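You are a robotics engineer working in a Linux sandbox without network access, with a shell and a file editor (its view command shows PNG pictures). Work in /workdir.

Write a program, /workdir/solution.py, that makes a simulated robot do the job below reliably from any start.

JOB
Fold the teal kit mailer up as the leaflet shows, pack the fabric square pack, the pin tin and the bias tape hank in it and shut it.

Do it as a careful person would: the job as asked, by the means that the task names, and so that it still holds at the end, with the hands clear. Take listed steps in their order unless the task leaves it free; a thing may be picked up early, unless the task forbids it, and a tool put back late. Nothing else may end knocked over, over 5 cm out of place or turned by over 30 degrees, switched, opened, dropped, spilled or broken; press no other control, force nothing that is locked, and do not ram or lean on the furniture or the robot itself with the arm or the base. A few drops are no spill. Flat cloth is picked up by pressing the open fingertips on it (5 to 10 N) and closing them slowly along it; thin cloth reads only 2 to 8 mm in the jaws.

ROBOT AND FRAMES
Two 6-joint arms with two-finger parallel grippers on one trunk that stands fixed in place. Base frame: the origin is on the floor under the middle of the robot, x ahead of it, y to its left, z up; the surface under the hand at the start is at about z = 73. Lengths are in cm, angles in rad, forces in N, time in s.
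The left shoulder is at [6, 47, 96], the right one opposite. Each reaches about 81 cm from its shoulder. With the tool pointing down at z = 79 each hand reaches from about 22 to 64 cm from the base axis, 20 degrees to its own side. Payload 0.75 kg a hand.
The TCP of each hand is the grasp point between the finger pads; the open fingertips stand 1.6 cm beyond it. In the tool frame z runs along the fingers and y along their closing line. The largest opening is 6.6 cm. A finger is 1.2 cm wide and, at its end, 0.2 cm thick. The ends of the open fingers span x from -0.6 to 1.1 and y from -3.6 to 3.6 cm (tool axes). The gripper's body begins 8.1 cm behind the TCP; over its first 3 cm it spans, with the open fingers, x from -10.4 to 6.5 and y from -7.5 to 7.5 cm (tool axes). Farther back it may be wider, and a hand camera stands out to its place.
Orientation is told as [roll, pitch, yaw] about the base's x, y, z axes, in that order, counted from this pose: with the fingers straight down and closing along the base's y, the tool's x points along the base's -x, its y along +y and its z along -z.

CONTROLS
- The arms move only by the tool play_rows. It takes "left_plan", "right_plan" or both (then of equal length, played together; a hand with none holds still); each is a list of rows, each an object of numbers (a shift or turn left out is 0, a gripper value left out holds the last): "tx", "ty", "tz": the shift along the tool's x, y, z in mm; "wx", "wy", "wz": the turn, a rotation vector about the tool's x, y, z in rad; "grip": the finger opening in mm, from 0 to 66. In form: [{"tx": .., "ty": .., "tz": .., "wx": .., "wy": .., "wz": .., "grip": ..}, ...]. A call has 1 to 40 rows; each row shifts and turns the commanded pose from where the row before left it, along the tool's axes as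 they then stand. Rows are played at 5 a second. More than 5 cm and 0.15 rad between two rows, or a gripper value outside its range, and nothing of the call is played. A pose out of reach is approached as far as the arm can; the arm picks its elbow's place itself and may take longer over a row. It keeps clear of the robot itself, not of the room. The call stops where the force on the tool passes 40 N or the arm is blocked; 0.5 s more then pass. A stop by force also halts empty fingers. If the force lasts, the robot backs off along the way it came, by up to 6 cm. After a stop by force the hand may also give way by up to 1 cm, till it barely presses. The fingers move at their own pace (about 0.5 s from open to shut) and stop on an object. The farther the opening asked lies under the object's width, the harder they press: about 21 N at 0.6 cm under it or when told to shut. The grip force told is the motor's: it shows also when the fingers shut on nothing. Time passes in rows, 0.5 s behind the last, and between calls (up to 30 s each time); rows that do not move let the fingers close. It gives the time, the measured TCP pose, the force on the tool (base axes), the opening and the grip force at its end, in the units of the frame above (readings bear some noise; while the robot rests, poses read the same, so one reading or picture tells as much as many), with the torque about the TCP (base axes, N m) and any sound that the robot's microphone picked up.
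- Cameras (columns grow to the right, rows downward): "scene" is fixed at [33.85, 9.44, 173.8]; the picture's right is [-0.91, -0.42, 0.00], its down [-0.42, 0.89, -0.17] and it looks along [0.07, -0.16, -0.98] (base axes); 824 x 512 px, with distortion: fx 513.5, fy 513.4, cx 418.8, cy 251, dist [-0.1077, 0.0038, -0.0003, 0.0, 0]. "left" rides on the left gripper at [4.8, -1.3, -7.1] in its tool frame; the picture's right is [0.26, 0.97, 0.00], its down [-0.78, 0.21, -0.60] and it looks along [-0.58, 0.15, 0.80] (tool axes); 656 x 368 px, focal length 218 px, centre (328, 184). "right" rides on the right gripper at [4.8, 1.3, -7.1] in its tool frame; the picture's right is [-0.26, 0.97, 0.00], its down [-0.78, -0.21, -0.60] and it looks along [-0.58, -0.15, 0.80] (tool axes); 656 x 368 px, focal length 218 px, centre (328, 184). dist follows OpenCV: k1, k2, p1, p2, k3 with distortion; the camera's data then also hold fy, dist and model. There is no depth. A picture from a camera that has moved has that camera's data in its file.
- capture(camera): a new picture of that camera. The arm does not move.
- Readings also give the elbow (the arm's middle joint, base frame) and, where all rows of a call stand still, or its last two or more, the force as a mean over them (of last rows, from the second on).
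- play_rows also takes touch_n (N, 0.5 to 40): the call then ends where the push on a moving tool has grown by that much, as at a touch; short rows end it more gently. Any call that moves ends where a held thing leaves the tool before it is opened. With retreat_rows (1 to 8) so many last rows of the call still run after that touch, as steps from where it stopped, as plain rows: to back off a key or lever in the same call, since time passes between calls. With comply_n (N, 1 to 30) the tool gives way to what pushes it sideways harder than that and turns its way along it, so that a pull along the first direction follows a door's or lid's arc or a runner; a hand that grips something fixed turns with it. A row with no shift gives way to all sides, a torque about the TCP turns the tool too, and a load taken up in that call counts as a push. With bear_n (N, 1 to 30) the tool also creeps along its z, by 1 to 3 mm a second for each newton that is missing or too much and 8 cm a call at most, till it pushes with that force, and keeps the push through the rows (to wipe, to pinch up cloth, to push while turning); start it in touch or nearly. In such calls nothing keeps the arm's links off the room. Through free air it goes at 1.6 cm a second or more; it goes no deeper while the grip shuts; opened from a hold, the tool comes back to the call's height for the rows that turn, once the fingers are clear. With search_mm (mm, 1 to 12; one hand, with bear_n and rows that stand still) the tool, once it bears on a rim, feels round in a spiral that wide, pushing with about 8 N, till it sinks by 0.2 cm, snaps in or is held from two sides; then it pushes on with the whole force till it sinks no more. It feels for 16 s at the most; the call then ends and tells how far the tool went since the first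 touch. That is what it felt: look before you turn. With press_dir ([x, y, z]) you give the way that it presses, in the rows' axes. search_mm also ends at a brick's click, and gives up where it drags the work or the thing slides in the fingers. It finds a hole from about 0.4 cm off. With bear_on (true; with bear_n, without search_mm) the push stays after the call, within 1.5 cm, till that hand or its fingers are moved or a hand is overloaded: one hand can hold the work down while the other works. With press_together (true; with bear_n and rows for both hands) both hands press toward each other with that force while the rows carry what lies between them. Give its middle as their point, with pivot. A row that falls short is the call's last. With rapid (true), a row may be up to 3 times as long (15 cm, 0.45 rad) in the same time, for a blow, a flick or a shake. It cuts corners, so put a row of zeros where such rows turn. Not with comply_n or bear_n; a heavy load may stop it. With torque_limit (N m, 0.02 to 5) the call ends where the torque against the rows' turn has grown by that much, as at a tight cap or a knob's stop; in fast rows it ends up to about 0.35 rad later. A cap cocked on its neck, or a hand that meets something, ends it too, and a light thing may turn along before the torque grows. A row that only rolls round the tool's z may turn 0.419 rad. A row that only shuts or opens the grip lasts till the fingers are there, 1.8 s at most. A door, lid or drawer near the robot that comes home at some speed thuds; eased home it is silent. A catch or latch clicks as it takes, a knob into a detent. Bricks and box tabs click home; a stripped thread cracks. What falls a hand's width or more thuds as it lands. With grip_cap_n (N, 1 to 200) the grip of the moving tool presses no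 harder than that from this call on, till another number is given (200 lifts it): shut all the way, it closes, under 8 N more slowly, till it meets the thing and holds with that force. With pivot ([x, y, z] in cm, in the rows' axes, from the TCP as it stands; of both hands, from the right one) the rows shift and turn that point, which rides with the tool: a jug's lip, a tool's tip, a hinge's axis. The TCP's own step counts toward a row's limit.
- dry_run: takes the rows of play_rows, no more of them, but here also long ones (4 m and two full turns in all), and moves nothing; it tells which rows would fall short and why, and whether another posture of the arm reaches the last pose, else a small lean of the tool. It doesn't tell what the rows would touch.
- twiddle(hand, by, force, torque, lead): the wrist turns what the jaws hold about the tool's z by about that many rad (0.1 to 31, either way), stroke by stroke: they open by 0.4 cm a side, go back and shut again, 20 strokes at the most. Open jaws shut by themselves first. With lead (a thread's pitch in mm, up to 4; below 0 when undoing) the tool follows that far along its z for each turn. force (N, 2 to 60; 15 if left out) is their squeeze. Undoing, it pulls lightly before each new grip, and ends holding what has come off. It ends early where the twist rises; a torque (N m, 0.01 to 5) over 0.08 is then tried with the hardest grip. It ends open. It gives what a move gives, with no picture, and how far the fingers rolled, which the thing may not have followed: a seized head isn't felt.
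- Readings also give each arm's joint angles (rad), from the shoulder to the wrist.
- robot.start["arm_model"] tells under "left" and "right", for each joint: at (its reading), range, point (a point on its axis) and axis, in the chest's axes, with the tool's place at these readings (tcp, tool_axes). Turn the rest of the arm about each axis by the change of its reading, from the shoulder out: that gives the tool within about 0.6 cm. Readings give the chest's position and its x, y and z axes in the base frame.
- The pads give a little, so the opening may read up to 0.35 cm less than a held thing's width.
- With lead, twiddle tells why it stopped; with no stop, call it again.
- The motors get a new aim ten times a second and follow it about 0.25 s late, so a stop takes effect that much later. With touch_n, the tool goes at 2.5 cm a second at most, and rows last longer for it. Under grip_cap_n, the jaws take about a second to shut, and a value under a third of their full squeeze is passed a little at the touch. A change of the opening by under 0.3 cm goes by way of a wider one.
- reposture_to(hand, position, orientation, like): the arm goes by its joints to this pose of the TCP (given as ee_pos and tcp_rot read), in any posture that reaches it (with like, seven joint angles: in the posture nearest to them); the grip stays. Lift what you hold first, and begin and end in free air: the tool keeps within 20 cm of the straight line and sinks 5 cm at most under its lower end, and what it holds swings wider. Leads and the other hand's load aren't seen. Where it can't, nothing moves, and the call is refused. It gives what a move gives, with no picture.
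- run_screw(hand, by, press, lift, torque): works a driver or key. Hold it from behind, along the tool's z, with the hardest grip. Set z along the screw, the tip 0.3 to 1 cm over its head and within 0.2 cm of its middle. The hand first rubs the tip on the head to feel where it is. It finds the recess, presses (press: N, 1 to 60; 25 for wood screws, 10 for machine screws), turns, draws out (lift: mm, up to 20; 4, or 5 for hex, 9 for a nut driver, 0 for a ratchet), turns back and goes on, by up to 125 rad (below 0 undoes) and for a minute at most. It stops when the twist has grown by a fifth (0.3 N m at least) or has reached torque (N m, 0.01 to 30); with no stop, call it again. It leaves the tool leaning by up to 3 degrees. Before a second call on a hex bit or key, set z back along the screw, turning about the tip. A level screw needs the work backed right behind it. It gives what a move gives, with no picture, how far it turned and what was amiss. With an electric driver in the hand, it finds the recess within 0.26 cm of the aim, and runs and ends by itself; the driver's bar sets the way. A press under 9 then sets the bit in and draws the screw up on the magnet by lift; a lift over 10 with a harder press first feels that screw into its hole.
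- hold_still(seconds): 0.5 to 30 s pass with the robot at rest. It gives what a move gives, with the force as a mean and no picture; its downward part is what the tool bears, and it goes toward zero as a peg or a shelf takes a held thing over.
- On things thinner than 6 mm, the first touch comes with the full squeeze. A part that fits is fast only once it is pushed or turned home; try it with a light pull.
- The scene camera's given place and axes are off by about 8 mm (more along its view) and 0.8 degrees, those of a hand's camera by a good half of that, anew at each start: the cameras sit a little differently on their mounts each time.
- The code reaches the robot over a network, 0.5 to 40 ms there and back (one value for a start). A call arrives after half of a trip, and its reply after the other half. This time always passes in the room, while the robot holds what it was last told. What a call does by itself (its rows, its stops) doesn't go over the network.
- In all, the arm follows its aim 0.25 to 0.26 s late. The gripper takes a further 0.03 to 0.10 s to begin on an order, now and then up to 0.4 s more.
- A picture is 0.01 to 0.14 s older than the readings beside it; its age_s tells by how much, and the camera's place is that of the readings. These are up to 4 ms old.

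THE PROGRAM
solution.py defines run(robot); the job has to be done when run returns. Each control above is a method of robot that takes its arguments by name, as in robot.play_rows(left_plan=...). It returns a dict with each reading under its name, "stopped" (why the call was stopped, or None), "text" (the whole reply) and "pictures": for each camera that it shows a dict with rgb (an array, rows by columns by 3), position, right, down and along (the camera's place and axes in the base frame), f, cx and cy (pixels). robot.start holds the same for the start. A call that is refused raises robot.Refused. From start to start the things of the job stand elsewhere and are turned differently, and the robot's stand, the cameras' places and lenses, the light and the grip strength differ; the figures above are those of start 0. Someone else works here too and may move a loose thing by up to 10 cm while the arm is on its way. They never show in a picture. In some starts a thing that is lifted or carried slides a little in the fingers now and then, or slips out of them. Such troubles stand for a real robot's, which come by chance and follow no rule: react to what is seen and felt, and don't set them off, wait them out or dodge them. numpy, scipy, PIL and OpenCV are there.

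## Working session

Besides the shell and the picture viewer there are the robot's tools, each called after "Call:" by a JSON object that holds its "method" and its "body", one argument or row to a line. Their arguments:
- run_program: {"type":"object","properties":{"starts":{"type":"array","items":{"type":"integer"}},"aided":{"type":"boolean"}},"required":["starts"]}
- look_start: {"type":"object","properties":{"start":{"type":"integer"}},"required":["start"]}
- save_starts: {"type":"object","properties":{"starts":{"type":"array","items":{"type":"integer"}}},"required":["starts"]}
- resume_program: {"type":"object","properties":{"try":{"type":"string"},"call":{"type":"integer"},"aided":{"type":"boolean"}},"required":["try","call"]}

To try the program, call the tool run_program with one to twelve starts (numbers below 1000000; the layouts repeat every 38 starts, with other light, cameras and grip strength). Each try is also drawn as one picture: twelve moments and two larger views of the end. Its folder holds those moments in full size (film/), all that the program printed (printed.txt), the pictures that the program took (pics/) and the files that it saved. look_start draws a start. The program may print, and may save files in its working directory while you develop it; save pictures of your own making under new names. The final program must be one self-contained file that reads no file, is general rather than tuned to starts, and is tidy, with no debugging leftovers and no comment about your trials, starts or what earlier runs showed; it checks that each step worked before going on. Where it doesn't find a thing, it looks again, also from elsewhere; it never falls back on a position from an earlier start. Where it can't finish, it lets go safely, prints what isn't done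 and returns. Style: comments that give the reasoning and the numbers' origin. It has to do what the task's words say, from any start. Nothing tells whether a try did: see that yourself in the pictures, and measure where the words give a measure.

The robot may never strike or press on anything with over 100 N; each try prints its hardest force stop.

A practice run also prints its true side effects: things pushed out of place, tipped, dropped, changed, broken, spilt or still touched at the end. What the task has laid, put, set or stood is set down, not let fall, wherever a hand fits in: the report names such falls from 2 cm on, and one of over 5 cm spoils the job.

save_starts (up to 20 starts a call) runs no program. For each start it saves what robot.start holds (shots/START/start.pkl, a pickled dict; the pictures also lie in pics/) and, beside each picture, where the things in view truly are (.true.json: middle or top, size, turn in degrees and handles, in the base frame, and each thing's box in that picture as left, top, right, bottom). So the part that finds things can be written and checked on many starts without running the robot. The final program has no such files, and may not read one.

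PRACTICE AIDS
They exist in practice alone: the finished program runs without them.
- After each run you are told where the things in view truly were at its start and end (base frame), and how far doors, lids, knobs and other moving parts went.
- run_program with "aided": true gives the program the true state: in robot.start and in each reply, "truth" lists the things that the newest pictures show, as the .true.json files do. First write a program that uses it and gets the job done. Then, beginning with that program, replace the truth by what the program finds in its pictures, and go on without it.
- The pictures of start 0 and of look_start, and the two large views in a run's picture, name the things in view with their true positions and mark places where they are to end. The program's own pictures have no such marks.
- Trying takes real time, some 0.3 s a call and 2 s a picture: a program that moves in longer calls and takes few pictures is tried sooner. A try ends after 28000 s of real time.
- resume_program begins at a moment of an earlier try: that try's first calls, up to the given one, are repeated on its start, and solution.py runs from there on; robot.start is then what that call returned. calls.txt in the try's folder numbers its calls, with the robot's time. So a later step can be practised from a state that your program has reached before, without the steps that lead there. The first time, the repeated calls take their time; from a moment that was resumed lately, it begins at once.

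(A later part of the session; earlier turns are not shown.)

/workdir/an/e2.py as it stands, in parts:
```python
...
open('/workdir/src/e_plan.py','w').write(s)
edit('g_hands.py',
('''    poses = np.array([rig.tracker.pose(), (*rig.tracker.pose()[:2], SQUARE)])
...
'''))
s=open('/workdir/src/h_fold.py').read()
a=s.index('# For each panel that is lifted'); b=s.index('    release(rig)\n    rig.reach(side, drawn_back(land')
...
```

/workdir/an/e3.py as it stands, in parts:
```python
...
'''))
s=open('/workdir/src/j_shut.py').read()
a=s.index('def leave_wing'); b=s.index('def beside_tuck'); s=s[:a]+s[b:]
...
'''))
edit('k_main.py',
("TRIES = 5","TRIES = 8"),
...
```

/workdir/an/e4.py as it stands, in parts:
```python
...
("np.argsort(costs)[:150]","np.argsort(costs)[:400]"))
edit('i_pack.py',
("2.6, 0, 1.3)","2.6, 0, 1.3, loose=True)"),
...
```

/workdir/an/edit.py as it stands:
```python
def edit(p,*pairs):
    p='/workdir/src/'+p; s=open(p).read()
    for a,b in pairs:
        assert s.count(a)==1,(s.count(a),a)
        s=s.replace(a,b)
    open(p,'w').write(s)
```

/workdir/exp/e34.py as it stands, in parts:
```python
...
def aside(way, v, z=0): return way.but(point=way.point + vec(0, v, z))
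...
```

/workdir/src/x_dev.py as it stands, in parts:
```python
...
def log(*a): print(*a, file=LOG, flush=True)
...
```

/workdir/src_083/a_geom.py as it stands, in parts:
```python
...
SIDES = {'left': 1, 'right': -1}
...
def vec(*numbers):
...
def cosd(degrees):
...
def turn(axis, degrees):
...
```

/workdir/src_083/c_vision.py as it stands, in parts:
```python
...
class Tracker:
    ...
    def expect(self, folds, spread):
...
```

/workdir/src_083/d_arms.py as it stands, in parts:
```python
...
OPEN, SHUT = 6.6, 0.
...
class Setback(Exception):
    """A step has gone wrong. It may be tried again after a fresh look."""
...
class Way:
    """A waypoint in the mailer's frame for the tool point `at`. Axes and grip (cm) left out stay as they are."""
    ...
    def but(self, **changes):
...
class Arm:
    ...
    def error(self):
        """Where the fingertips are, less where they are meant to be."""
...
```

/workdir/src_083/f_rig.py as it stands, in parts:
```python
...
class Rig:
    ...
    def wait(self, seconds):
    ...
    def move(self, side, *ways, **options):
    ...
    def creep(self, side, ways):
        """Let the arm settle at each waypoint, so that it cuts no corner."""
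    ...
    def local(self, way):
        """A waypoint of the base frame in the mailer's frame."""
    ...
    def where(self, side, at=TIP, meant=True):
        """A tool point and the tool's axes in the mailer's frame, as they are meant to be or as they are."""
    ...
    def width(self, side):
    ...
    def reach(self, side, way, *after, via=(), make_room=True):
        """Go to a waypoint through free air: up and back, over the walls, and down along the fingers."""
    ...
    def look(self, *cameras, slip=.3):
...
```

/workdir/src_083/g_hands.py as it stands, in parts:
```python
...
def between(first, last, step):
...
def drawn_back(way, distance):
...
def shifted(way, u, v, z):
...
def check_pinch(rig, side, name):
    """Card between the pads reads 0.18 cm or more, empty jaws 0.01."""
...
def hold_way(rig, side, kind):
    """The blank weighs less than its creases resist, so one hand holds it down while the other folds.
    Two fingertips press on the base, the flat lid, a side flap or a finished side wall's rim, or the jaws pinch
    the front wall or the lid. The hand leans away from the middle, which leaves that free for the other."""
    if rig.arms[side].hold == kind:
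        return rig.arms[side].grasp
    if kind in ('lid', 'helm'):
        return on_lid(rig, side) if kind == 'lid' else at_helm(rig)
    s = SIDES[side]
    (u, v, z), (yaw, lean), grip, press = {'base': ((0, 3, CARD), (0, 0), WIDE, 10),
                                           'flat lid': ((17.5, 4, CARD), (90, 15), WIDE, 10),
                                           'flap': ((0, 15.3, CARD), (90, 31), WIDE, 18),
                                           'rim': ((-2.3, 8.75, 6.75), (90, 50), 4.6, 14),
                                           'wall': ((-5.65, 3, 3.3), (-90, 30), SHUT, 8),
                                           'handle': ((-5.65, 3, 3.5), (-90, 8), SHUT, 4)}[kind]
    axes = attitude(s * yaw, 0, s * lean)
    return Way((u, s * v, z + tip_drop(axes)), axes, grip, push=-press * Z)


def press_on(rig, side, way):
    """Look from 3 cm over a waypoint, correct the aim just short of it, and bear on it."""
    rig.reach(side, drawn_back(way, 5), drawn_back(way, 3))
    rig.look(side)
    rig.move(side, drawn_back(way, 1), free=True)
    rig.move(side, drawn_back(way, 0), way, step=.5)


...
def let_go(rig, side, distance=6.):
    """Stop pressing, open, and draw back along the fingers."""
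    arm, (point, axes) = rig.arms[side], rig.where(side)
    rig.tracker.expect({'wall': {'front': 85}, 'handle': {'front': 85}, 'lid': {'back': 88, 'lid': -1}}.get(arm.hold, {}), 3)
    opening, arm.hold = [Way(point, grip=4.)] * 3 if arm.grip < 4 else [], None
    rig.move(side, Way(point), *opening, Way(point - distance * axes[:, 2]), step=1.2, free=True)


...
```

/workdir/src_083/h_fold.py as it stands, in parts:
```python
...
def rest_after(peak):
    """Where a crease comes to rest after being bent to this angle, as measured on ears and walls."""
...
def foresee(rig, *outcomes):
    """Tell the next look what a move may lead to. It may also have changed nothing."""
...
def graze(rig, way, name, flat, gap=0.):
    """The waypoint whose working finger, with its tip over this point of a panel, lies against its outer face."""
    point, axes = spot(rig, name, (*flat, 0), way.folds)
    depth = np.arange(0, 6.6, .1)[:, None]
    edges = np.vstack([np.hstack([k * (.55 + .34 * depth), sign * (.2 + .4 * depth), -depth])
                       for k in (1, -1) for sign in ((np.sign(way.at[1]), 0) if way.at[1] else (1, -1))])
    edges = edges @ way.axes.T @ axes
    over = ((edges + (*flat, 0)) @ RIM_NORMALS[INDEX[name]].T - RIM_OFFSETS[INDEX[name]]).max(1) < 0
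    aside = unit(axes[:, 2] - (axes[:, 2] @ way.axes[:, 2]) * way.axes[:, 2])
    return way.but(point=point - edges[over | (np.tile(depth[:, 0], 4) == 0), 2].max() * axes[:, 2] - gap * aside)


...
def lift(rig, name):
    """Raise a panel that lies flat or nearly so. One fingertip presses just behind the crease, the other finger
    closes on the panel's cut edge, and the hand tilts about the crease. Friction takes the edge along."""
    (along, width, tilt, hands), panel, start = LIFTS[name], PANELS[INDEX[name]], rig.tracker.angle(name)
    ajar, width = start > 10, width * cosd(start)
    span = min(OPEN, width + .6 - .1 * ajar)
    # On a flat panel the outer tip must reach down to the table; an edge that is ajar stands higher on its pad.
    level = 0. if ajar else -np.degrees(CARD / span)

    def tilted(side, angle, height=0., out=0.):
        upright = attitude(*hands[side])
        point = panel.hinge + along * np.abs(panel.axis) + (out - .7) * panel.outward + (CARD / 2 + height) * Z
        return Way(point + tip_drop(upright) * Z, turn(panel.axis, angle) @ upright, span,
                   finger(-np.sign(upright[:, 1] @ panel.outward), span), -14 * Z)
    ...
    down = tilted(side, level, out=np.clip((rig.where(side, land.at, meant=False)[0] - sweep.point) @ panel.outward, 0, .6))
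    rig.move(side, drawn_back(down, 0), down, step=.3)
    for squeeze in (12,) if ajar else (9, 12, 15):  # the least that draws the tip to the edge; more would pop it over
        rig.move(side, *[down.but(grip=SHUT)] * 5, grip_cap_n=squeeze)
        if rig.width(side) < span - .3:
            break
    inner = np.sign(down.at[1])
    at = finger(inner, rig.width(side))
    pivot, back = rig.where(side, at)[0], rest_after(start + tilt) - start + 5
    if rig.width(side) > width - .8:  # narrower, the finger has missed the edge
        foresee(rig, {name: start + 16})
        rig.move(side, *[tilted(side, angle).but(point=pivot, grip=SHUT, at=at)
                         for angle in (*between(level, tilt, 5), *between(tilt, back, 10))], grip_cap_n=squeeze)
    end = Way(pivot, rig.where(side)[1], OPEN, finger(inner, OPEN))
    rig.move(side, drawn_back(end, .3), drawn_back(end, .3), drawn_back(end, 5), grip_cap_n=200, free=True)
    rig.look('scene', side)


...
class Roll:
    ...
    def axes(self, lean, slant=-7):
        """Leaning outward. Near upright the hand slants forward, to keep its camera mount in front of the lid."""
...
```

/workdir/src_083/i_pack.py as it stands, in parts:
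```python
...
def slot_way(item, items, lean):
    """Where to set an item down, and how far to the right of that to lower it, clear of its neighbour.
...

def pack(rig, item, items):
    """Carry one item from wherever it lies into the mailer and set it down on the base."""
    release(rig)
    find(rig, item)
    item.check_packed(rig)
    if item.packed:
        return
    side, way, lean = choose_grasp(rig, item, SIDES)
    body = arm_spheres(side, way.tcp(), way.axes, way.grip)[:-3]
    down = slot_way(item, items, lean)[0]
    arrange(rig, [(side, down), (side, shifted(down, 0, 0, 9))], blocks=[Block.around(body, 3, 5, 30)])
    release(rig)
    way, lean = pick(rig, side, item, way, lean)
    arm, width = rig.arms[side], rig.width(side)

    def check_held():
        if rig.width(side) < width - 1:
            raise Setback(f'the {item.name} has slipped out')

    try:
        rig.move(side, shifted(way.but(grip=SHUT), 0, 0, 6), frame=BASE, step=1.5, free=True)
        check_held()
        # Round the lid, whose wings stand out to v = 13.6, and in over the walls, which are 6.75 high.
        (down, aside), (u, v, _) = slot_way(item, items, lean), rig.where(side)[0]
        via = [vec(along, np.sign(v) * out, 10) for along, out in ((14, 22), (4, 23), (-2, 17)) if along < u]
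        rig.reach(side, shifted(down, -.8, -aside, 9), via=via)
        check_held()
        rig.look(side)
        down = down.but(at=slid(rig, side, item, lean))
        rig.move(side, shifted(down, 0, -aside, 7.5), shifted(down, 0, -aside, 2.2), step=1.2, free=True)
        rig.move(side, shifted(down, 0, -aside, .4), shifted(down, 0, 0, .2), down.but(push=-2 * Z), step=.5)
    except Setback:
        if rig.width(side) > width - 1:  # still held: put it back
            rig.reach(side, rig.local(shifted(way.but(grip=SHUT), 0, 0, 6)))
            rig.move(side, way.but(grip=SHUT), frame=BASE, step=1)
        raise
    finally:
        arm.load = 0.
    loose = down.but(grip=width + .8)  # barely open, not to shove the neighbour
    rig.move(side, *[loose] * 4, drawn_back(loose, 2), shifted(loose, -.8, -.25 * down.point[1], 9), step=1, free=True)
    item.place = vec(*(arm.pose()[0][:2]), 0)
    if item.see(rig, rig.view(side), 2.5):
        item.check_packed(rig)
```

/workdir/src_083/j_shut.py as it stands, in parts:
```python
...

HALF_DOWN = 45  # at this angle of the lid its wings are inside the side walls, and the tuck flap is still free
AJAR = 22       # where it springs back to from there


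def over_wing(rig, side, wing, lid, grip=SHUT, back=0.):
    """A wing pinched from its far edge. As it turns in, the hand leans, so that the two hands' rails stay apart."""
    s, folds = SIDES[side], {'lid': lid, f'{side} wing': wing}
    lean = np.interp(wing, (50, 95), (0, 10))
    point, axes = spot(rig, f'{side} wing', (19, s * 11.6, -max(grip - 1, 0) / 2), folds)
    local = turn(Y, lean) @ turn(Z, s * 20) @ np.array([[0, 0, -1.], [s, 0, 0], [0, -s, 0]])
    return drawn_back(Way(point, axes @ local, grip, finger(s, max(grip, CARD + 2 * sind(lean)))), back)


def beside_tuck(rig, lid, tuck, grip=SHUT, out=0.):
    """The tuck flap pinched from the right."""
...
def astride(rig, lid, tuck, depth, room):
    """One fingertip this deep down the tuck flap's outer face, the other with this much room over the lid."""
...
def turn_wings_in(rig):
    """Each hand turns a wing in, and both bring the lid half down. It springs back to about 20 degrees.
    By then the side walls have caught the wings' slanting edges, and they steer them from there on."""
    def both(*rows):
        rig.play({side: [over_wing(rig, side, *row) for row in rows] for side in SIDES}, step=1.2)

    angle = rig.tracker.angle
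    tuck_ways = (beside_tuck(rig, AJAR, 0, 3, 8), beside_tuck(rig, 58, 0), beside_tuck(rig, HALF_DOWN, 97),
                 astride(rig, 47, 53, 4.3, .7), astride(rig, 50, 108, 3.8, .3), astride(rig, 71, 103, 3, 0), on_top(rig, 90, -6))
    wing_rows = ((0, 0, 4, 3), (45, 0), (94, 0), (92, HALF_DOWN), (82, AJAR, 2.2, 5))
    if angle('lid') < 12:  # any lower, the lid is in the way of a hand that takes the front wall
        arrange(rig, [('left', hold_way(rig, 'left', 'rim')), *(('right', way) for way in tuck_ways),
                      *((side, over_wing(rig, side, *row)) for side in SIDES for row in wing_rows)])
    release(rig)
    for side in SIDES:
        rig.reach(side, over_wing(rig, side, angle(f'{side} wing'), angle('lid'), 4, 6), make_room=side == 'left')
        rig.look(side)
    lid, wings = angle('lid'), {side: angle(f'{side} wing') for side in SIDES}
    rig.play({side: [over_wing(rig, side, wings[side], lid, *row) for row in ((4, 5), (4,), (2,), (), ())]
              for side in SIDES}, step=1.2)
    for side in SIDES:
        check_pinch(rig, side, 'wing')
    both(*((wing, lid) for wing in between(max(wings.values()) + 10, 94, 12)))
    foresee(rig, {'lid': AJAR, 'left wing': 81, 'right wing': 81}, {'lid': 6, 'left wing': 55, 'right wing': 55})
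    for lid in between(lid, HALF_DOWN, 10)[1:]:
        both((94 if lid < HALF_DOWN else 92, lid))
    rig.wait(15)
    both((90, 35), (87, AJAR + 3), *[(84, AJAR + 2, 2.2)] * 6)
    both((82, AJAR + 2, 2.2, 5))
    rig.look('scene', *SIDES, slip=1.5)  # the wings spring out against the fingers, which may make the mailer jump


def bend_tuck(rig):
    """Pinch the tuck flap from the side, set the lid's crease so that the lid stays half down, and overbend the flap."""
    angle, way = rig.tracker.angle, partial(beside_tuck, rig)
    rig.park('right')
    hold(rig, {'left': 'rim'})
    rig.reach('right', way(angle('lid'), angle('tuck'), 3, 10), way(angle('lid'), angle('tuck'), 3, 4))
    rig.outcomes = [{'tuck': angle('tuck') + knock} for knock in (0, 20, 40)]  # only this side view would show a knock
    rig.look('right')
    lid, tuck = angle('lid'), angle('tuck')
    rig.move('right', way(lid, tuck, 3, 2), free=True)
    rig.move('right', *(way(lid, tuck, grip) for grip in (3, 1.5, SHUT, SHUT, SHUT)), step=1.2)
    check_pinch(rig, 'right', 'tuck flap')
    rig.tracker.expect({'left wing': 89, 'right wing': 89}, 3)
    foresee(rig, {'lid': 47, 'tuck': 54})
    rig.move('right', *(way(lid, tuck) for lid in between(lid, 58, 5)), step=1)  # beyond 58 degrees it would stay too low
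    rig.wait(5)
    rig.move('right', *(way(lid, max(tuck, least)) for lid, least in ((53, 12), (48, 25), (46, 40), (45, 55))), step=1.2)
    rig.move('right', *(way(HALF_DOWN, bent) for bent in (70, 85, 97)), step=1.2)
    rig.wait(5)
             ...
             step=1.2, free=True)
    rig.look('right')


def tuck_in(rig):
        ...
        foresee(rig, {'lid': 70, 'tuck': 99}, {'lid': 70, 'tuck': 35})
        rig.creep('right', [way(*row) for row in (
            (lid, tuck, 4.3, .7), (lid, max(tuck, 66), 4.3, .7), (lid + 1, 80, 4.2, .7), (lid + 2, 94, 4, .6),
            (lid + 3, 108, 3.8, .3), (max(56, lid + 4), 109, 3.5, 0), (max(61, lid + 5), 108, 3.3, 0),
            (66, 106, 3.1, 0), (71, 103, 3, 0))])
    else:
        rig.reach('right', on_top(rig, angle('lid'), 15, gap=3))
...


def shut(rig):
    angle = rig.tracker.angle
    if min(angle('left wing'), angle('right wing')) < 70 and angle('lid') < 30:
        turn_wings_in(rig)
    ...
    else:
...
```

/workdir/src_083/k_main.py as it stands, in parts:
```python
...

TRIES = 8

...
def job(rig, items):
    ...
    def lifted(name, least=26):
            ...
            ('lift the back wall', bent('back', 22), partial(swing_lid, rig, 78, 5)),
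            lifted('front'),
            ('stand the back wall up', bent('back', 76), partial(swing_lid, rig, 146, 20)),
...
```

```bash
cd /workdir/an; cat > e1.py <<'E'
from edit import edit
edit('g_hands.py',
("""    Two fingertips press on the base, the flat lid, a side flap or a finished side wall's rim, or the jaws pinch
    the front wall or the lid. The hand leans away from the middle, which leaves that free for the other.\"\"\"""",
"""    Fingertips press on the base, the flat lid, a side flap or a finished side wall's rim, or the jaws pinch
    the front wall or the lid. The hand leans away from the middle, which leaves that free for the other.
    The rim is 0.75 cm wide and the lid's wing passes just inside it, so only the shut fingers' thin edge fits there.\"\"\""""),
("'rim': ((-2.3, 8.75, 6.75), (90, 50), 4.6, 14),","'rim': ((-2, 8.75, 6.7), (0, 55), SHUT, 16),"),
("    rig.move(side, drawn_back(way, 1), free=True)\n","    rig.move(side, shifted(drawn_back(way, 0), 0, 0, .9), free=True)\n"),
("* 3 if arm.grip < 4 else [], None","* 3 if arm.grip < 4 and rig.width(side) > .08 else [], None"))
edit('h_fold.py',
("""    return way.but(point=point - edges[over | (np.tile(depth[:, 0], 4) == 0), 2].max() * axes[:, 2] - gap * aside)
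""","""    point = point - edges[over | (np.tile(depth[:, 0], 4) == 0), 2].max() * axes[:, 2] - gap * aside
    # A finger that leans over a low panel meets its edge far up. It need not reach down to the table for that.
    return way.but(point=point - max(1.2 - point[2], 0) * way.axes[:, 2])
"""),
("""    ajar, width = start > 10, width * cosd(start)
""","""    ajar, width, peak = start > 10, full * cosd(start), start + tilt
"""),
("(along, width, tilt, hands), panel","(along, full, tilt, hands), panel"),
("""    pivot, back = rig.where(side, at)[0], rest_after(start + tilt) - start + 5
    if rig.width(side) > width - .8:  # narrower, the finger has missed the edge
        foresee(rig, {name: start + 16})
        rig.move(side, *[tilted(side, angle).but(point=pivot, grip=SHUT, at=at)
                         for angle in (*between(level, tilt, 5), *between(tilt, back, 10))], grip_cap_n=squeeze)
""","""    pivot, back = rig.where(side, at)[0], rest_after(peak) - start + 5
    if rig.width(side) > (2.5 if ajar else width - .8):  # narrower, the finger has missed the edge
        # An edge that is ajar may have ridden up the pad, which leaves less to tilt.
        tilt = np.clip(peak - np.degrees(np.arccos(min(rig.width(side) / full, 1))), back, tilt)
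        foresee(rig, {name: start + 16})
        rig.move(side, *[tilted(side, angle).but(point=pivot, grip=SHUT, at=at)
                         for angle in (*between(level, tilt, 5), *between(tilt, back, 10))], grip_cap_n=squeeze)
"""))
edit('k_main.py',("lifted('front'),","lifted('front', 30),"),("TRIES = 8","TRIES = 10"))
edit('i_pack.py',
("""        rig.reach(side, shifted(down, -.8, -aside, 9), via=via)
        check_held()
        rig.look(side)
""","""        rig.reach(side, shifted(down, -.8, -aside, 9), via=via)
        check_held()
        rig.look('scene', side)
"""),
("""        rig.move(side, shifted(down, 0, -aside, .4), shifted(down, 0, 0, .2), down.but(push=-2 * Z), step=.5)
    except Setback:
        if rig.width(side) > width - 1:  # still held: put it back
            rig.reach(side, rig.local(shifted(way.but(grip=SHUT), 0, 0, 6)))
""","""        set_down(rig, side, down, aside)
    except Setback:
        if rig.width(side) > width - 1:  # still held: put it back
            rig.move(side, Way((*rig.where(side)[0][:2], 10)))
            rig.reach(side, rig.local(shifted(way.but(grip=SHUT), 0, 0, 6)), via=via[::-1])
"""),
("""    arm, width = rig.arms[side], rig.width(side)

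    def check_held():""","""    arm, width = rig.arms[side], rig.width(side)
    # Round the lid, whose wings stand out to v = 13.6, and in over the walls, which are 6.75 high.
    (down, aside), (u, v, _) = slot_way(item, items, lean), rig.where(side)[0]
    via = [vec(along, np.sign(v) * out, 10) for along, out in ((14, 22), (4, 23), (-2, 17)) if along < u]

    def check_held():"""),
("""        # Round the lid, whose wings stand out to v = 13.6, and in over the walls, which are 6.75 high.
        (down, aside), (u, v, _) = slot_way(item, items, lean), rig.where(side)[0]
        via = [vec(along, np.sign(v) * out, 10) for along, out in ((14, 22), (4, 23), (-2, 17)) if along < u]
""",""),
("    loose = down.but(grip=width + .8)  # barely","    loose = Way(*rig.where(side), width + .8)  # barely"),
("""def pack(rig, item, items):""","""def set_down(rig, side, down, aside):
    \"\"\"Lower an item its last 2 cm. The fit is tight, so a finger may come to bear on the neighbour. The hand then
    stops short, by less than the items' height, and opening the jaws shoves the neighbour aside.\"\"\"
    with suppress(Setback):
        for way in (shifted(down, 0, -aside, 1.1), shifted(down, 0, -aside, .4), down.but(push=-2 * Z)):
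            rig.move(side, way, step=.4)
            if rig.arms[side].error()[2] > .9:
                break


def pack(rig, item, items):"""))
edit('j_shut.py',
("""HALF_DOWN = 45  # at this angle of the lid its wings are inside the side walls, and the tuck flap is still free
AJAR = 22       # where it springs back to from there
""","""HALF_DOWN = 50  # at this angle of the lid its wings are inside the side walls, and the tuck flap is still free
AJAR = 26       # where it springs back to from there; under 20 degrees the wings would jump out again
"""),
("""so that the two hands' rails stay apart.\"\"\"""","""so that the two hands' rails stay apart.
    The hand follows the lid till it is 28 degrees from level, which is as far as the wrist goes.\"\"\""""),
("turn(Z, s * 20) @","turn(Z, s * min(20, 62 - lid)) @"),
("""It springs back to about 20 degrees.
    By then the side walls have caught the wings' slanting edges, and they steer them from there on.\"\"\"""",
"""It springs back part of the way, but by
    then the side walls have caught the wings' slanting edges, and they steer them from there on.\"\"\""""),
("beside_tuck(rig, HALF_DOWN, 97),\n                 astride(rig, 47, 53, 4.3, .7), astride(rig, 50, 108, 3.8, .3), astride(rig, 71, 103, 3, 0)",
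 "beside_tuck(rig, 45, 97),\n                 astride(rig, 47, 53, 4.3, .7), astride(rig, 50, 112, 3.8, .3), astride(rig, 71, 104, 3, 0)"),
("(94, 0), (92, HALF_DOWN),","(94, 0), (94, 42), (92, HALF_DOWN),"),
("""    foresee(rig, {'lid': AJAR, 'left wing': 81, 'right wing': 81}, {'lid': 6, 'left wing': 55, 'right wing': 55})
""","""    foresee(rig, *({'lid': rest, 'left wing': left, 'right wing': right}
                   for rest, left, right in ((AJAR, 84, 84), (AJAR, 53, 84), (AJAR, 84, 53), (6, 55, 55))))
"""),
("""    rig.wait(15)
    both((90, 35), (87, AJAR + 3), *[(84, AJAR + 2, 2.2)] * 6)""","""    rig.wait(25)
    both((91, 42), (90, 35), (88, AJAR + 3), *[(85, AJAR + 2, 2.2)] * 6)"""),
("""def bend_tuck(rig):""","""def check_rim(rig):
    \"\"\"Fingertips that slip off the rim sink by over 1 cm, as the arm is pushing down.\"\"\"
    if rig.where('left', meant=False)[0][2] < 5.9:
        raise Setback('the left hand has slipped off the rim')


def bend_tuck(rig):"""),
("""    rig.move('right', *(way(lid, tuck, grip) for grip in (3, 1.5, SHUT, SHUT, SHUT)), step=1.2)
    check_pinch(rig, 'right', 'tuck flap')
    rig.tracker.expect({'left wing': 89, 'right wing': 89}, 3)
    foresee(rig, {'lid': 47, 'tuck': 54})
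    rig.move('right', *(way(lid, tuck) for lid in between(lid, 58, 5)), step=1)  # beyond 58 degrees it would stay too low
    rig.wait(5)
""","""    check_rim(rig)
    # The jaws close a little farther down, since pulling the lid back could let a wing jump out.
    lower = np.clip(45, lid, lid + 7)
    foresee(rig, {'lid': 47, 'tuck': 54, 'left wing': 89, 'right wing': 89}, *({f'{side} wing': 53} for side in SIDES))
    rig.move('right', way(lid, tuck, 3), *(way(lower, tuck, grip) for grip in (3, 1.5, SHUT, SHUT, SHUT)), step=1.2)
    check_pinch(rig, 'right', 'tuck flap')
    rig.move('right', *(way(lid, tuck) for lid in between(lower, 58, 5)), step=1)  # beyond 58 degrees it would stay too low
    rig.wait(5)
    check_rim(rig)
"""),
("way(HALF_DOWN, bent) for bent","way(45, bent) for bent"),
("""        rig.creep('right', [way(*row) for row in (
            (lid, tuck, 4.3, .7), (lid, max(tuck, 66), 4.3, .7), (lid + 1, 80, 4.2, .7), (lid + 2, 94, 4, .6),
            (lid + 3, 108, 3.8, .3), (max(56, lid + 4), 109, 3.5, 0), (max(61, lid + 5), 108, 3.3, 0),
            (66, 106, 3.1, 0), (71, 103, 3, 0))])
""","""        for row in ((lid, tuck, 4.3, .7), (lid, max(tuck, 66), 4.3, .7), (lid + 1, 81, 4.2, .7), (lid + 2, 97, 4, .6),
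                    (lid + 3, 112, 3.8, .3), (max(56, lid + 4), 113, 3.5, 0), (max(61, lid + 5), 112, 3.3, 0),
                    (66, 109, 3.1, 0), (71, 104, 3, 0)):
            check_rim(rig)
            rig.move('right', way(*row), step=1.2)
"""),
("    if min(angle('left wing'), angle('right wing')) < 70 and angle('lid') < 30:","    if min(angle('left wing'), angle('right wing')) < 70 and angle('lid') < 36:"))
E
python e1.py; cd ..; grep -n "^== shut\|^== lift the front\|^== pack the bias\|^== pack the fab" runs/083*/log.txt; cat build.py
```

```text
runs/083_start104/log.txt:161:== lift the front panel call 163 t 353.7
runs/083_start104/log.txt:386:== pack the fabric square pack call 392 t 994.3
runs/083_start104/log.txt:421:== pack the bias tape hank call 434 t 1106.2
runs/083_start104/log.txt:434:== shut the lid call 450 t 1147.6
runs/083_start39/log.txt:151:== lift the front panel call 152 t 348.2
runs/083_start39/log.txt:413:== pack the fabric square pack call 427 t 1097.2
runs/083_start39/log.txt:458:== pack the bias tape hank call 480 t 1223.3
runs/083_start39/log.txt:471:== shut the lid call 497 t 1266.2
runs/083_start47/log.txt:131:== lift the front panel call 132 t 312.1
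runs/083_start47/log.txt:351:== pack the fabric square pack call 355 t 932.7
runs/083_start47/log.txt:392:== pack the bias tape hank call 402 t 1040.4
runs/083_start47/log.txt:439:== shut the lid call 458 t 1177.0
runs/083_start49/log.txt:139:== lift the front panel call 137 t 334.7
runs/083_start49/log.txt:402:== pack the fabric square pack call 406 t 1070.7
runs/083_start49/log.txt:439:== pack the bias tape hank call 453 t 1193.2
runs/083_start49/log.txt:460:== shut the lid call 479 t 1263.0
runs/083_start61/log.txt:137:== lift the front panel call 138 t 330.0
runs/083_start64/log.txt:147:== lift the front panel call 149 t 348.0
runs/083_start64/log.txt:363:== pack the fabric square pack call 369 t 951.6
runs/083_start64/log.txt:410:== pack the bias tape hank call 428 t 1105.4
runs/083_start64/log.txt:430:== shut the lid call 452 t 1160.3
runs/083_start70/log.txt:134:== lift the front panel call 133 t 321.1
runs/083_start70/log.txt:373:== pack the fabric square pack call 379 t 991.6
runs/083_start70/log.txt:411:== pack the bias tape hank call 426 t 1108.0
runs/083_start70/log.txt:432:== shut the lid call 452 t 1172.3
runs/083_start73/log.txt:136:== lift the front panel call 135 t 318.5
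runs/083_start73/log.txt:360:== pack the fabric square pack call 361 t 969.0
runs/083_start73/log.txt:405:== pack the bias tape hank call 415 t 1108.8
runs/083_start73/log.txt:418:== shut the lid call 431 t 1152.2
"""build.py [cheat=N] [last=N] [RUN/CALL ...] | final"""
import sys,glob,pickle
src=''.join(open(f).read() for f in sorted(glob.glob('/workdir/src/[a-w]_*.py')))
if 'final' not in sys.argv:
    o=dict(a.split('=') for a in sys.argv[1:] if '=' in a); cps=[]
    for a in sys.argv[1:]:
        if '/' in a:
            r,c=a.split('/'); cps.append(pickle.load(open(glob.glob(f'/workdir/runs/{r}*')[0]+'/marks.pkl','rb'))[int(c)])
    src+=f"CHEAT, LAST = {o.get('cheat',0)}, {o.get('last',99)}\nCHECKPOINTS = {cps!r}\n"+open('/workdir/src/x_dev.py').read()
compile(src,'s','exec'); open('/workdir/solution.py','w').write(src)
```

```bash
cd /workdir/an; python - <<'E'
from edit import edit
edit('h_fold.py',("min(rig.width(side) / full, 1)","min((rig.width(side) + .5) / full, 1)"))
E
cd ..; python - <<'E'
import re,glob
for f in sorted(glob.glob('/workdir/runs/08[1-3]*/log.txt')):
    st={};out='';on=False;errs=[]
    for l in open(f):
        if l.startswith('== raise the left'): on=True; out+=f"start B{st.get('B')} F{st.get('F')} :"
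        if l.startswith('== pack the fab'): out+=' PACK'
        if l.startswith('== shut'): out+=' SHUT'
        if 'LOOK' in l:
            if on and ('PACK' in out): errs.append(re.search(r'err (\S+)',l)[1].split(',')[0]+''.join(re.findall(r' ([BF]:\d+)/',l)))
            continue
        for k,v in re.findall(r' ([BF])=(-?\d+)',l):
            st[k]=v
            if on: out+=f' {k}{v}'
    if out: print(f.split('/')[-2],out[:150],'\n     ',' '.join(errs)[:200])
E
```

```text
081_start0 start B87 F84 : F88 PACK B89 SHUT B91 
      0.6 0.1 0.2 0.2 0.0 -0.1 -0.2 -0.2 -0.1 -0.0 -0.1 -0.1 -0.1
081_start13 start B86 F87 : F89 F91 PACK B89 SHUT B91 F89 
      0.4B:93 0.5B:92 0.8F:86B:92 1.1F:85B:94 1.0F:84B:94 0.6F:85B:93 1.4F:84B:94 0.5B:94 0.5 0.2 0.3 0.4 0.2 0.3 0.3 0.5 0.0B:95
081_start18 start B89 F86 : F89 PACK SHUT B91 
      1.3 0.6 0.8F:86 0.8 0.6 0.7B:92 0.5 0.7 0.5 0.3 0.5 0.6 0.5B:95
081_start2 start B86 F89 : F90 PACK B89 SHUT B91 
      0.2B:95 0.6F:83B:95 0.4F:83B:94 0.4F:83B:94 0.4F:84B:95 0.4F:82B:96 0.4F:82B:95 0.1F:82B:96 0.3F:84B:96 0.3F:85B:96 0.3B:97 0.8F:84B:96 0.0 -0.3 -0.1 -0.2 -0.3 -0.1 -0.4 0.0 0.0 0.0 0.0 0.0
081_start22 start B87 F86 : F88 PACK B90 SHUT F86 
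      1.2B:95 1.1B:95 1.3F:84B:95 1.3F:84B:95 1.3F:84B:95 1.4F:84B:95 0.9 1.3 0.8 0.8 1.0 0.8 0.9
081_start33 start B89 F85 : F89 F91 B86 B90 PACK SHUT B91 F89 
      0.4 -0.2 0.0F:87 0.2 -0.2 0.1 -0.3 -0.2 -0.1 -0.2 -0.3 -0.2 -0.4 -0.1 -0.1 -0.3 -0.2 0.0 0.0 0.0 0.0 0.0
081_start5 start B86 F86 : F89 F91 PACK B90 SHUT 
      1.1 0.3 0.5 0.5 0.8 0.3 0.4 1.2F:86 0.4 0.4 0.2 0.9 -4.6 0.4 0.3B:95 0.3 0.6 0.3 0.3 0.4 0.3 0.3 0.4 0.3 0.3 0.4 0.3 0.3 0.3 0.2 0.4
082_start59 start B90 F86 : F89 F91 B88 B89 F88 PACK B88 SHUT B91 F86 
      1.0 0.4 0.5 0.7 0.5 0.2 0.7 0.3 0.0 0.4 0.3 0.4 0.3 0.4
082_start66 start B91 F86 : F89 F91 B89 PACK SHUT B91 F88 
      0.9 -0.0 0.1 0.1 -0.1 0.0 -0.2 -0.0 -0.1 -0.2 -0.1 -0.0 0.1
082_start68 start B85 F87 : F89 PACK B89 SHUT B91 
      0.8 -0.1 -0.1 -0.1 0.7F:86 0.0 0.0 -0.1 0.0 0.1 -0.1 0.0 -0.1 -0.3 -0.2 -0.0 -0.1 -0.0 -0.1 -0.0
082_start75 start B86 F87 : F89 PACK B88 SHUT B91 
      1.1 0.3 0.3 1.1 0.3 0.2 0.3 0.4 0.9F:85 0.3 0.3F:86 0.3 0.4 0.1 0.1 0.1 0.3 0.3 0.4 0.3 0.2
083_start104 start B90 F88 : F91 B88 PACK B90 SHUT F88 
      -0.1 0.0 0.2 0.2 -0.1 -0.2 -0.2 -0.1 -0.1 -0.0 -0.1 0.1 0.1
083_start39 start B85 F86 : F89 F91 B87 PACK B89 SHUT B91 F89 
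      1.2B:96 0.7B:95 0.9F:84B:95 0.8B:94 0.5B:93 0.5B:93 0.7F:85B:92 0.7F:85B:93 0.8F:86B:92 0.6B:93 0.4 0.2 0.5 0.4 0.4 0.6 0.4 0.6
083_start47 start B89 F86 : F90 PACK SHUT B91 
      0.9B:95 0.6B:95 0.8F:85B:94 0.3F:86 0.5B:94 0.7F:86B:93 1.2F:85B:96 0.7B:94 0.9F:85B:94 0.4 0.2 0.3 0.4 0.2 0.4 0.3 0.1 0.3 0.4 0.4 0.1 0.3 1.2 0.1 0.3 1.2 0.2 0.4 0.2 0.3 0.2 0.4 0.1 0.4
083_start49 start B86 F88 : F91 PACK B91 SHUT F88 
      0.8B:97 0.1B:95 0.5F:85B:94 0.4F:85B:94 0.6F:86B:95 0.2B:95 0.4F:85B:94 0.7F:85B:96 0.5B:96 0.3 0.1 0.4B:95 0.2 0.2 0.4 0.1 0.3B:94
083_start64 start B84 F86 : F89 B86 PACK B90 SHUT F86 
      -0.0B:93 -0.4 -0.5 -0.1 -0.1B:93 -0.3B:93 -0.3F:85 -0.5 -0.4 -0.2F:85 -0.1 -0.2 -0.2F:93 -0.1 -0.4 -0.4 -0.4 -0.4 0.1 -0.4 -0.3
083_start70 start B87 F87 : F90 F91 F90 PACK B91 SHUT B89 B87 F86 B85 
      0.8B:95 0.1 0.1 0.2 0.2 0.6B:94 0.1 0.3 0.9F:86 0.0 -0.0 -0.1 0.1 0.1 0.1 0.3 0.1 0.2 0.2 -2.3 0.2 0.2 0.2 0.2 0.3 0.2 0.0 0.2 0.2F:90
083_start73 start B86 F86 : F88 B89 PACK SHUT B91 F90 
      0.9 0.3 0.2 0.2 0.3 0.3 0.5 0.3 0.2 0.1 0.3 0.2 0.2 0.5 -0.1 -0.3 0.6 0.4 0.2 -1.8 0.3F:88 0.4 0.0 0.4 0.3 0.2 0.4
```

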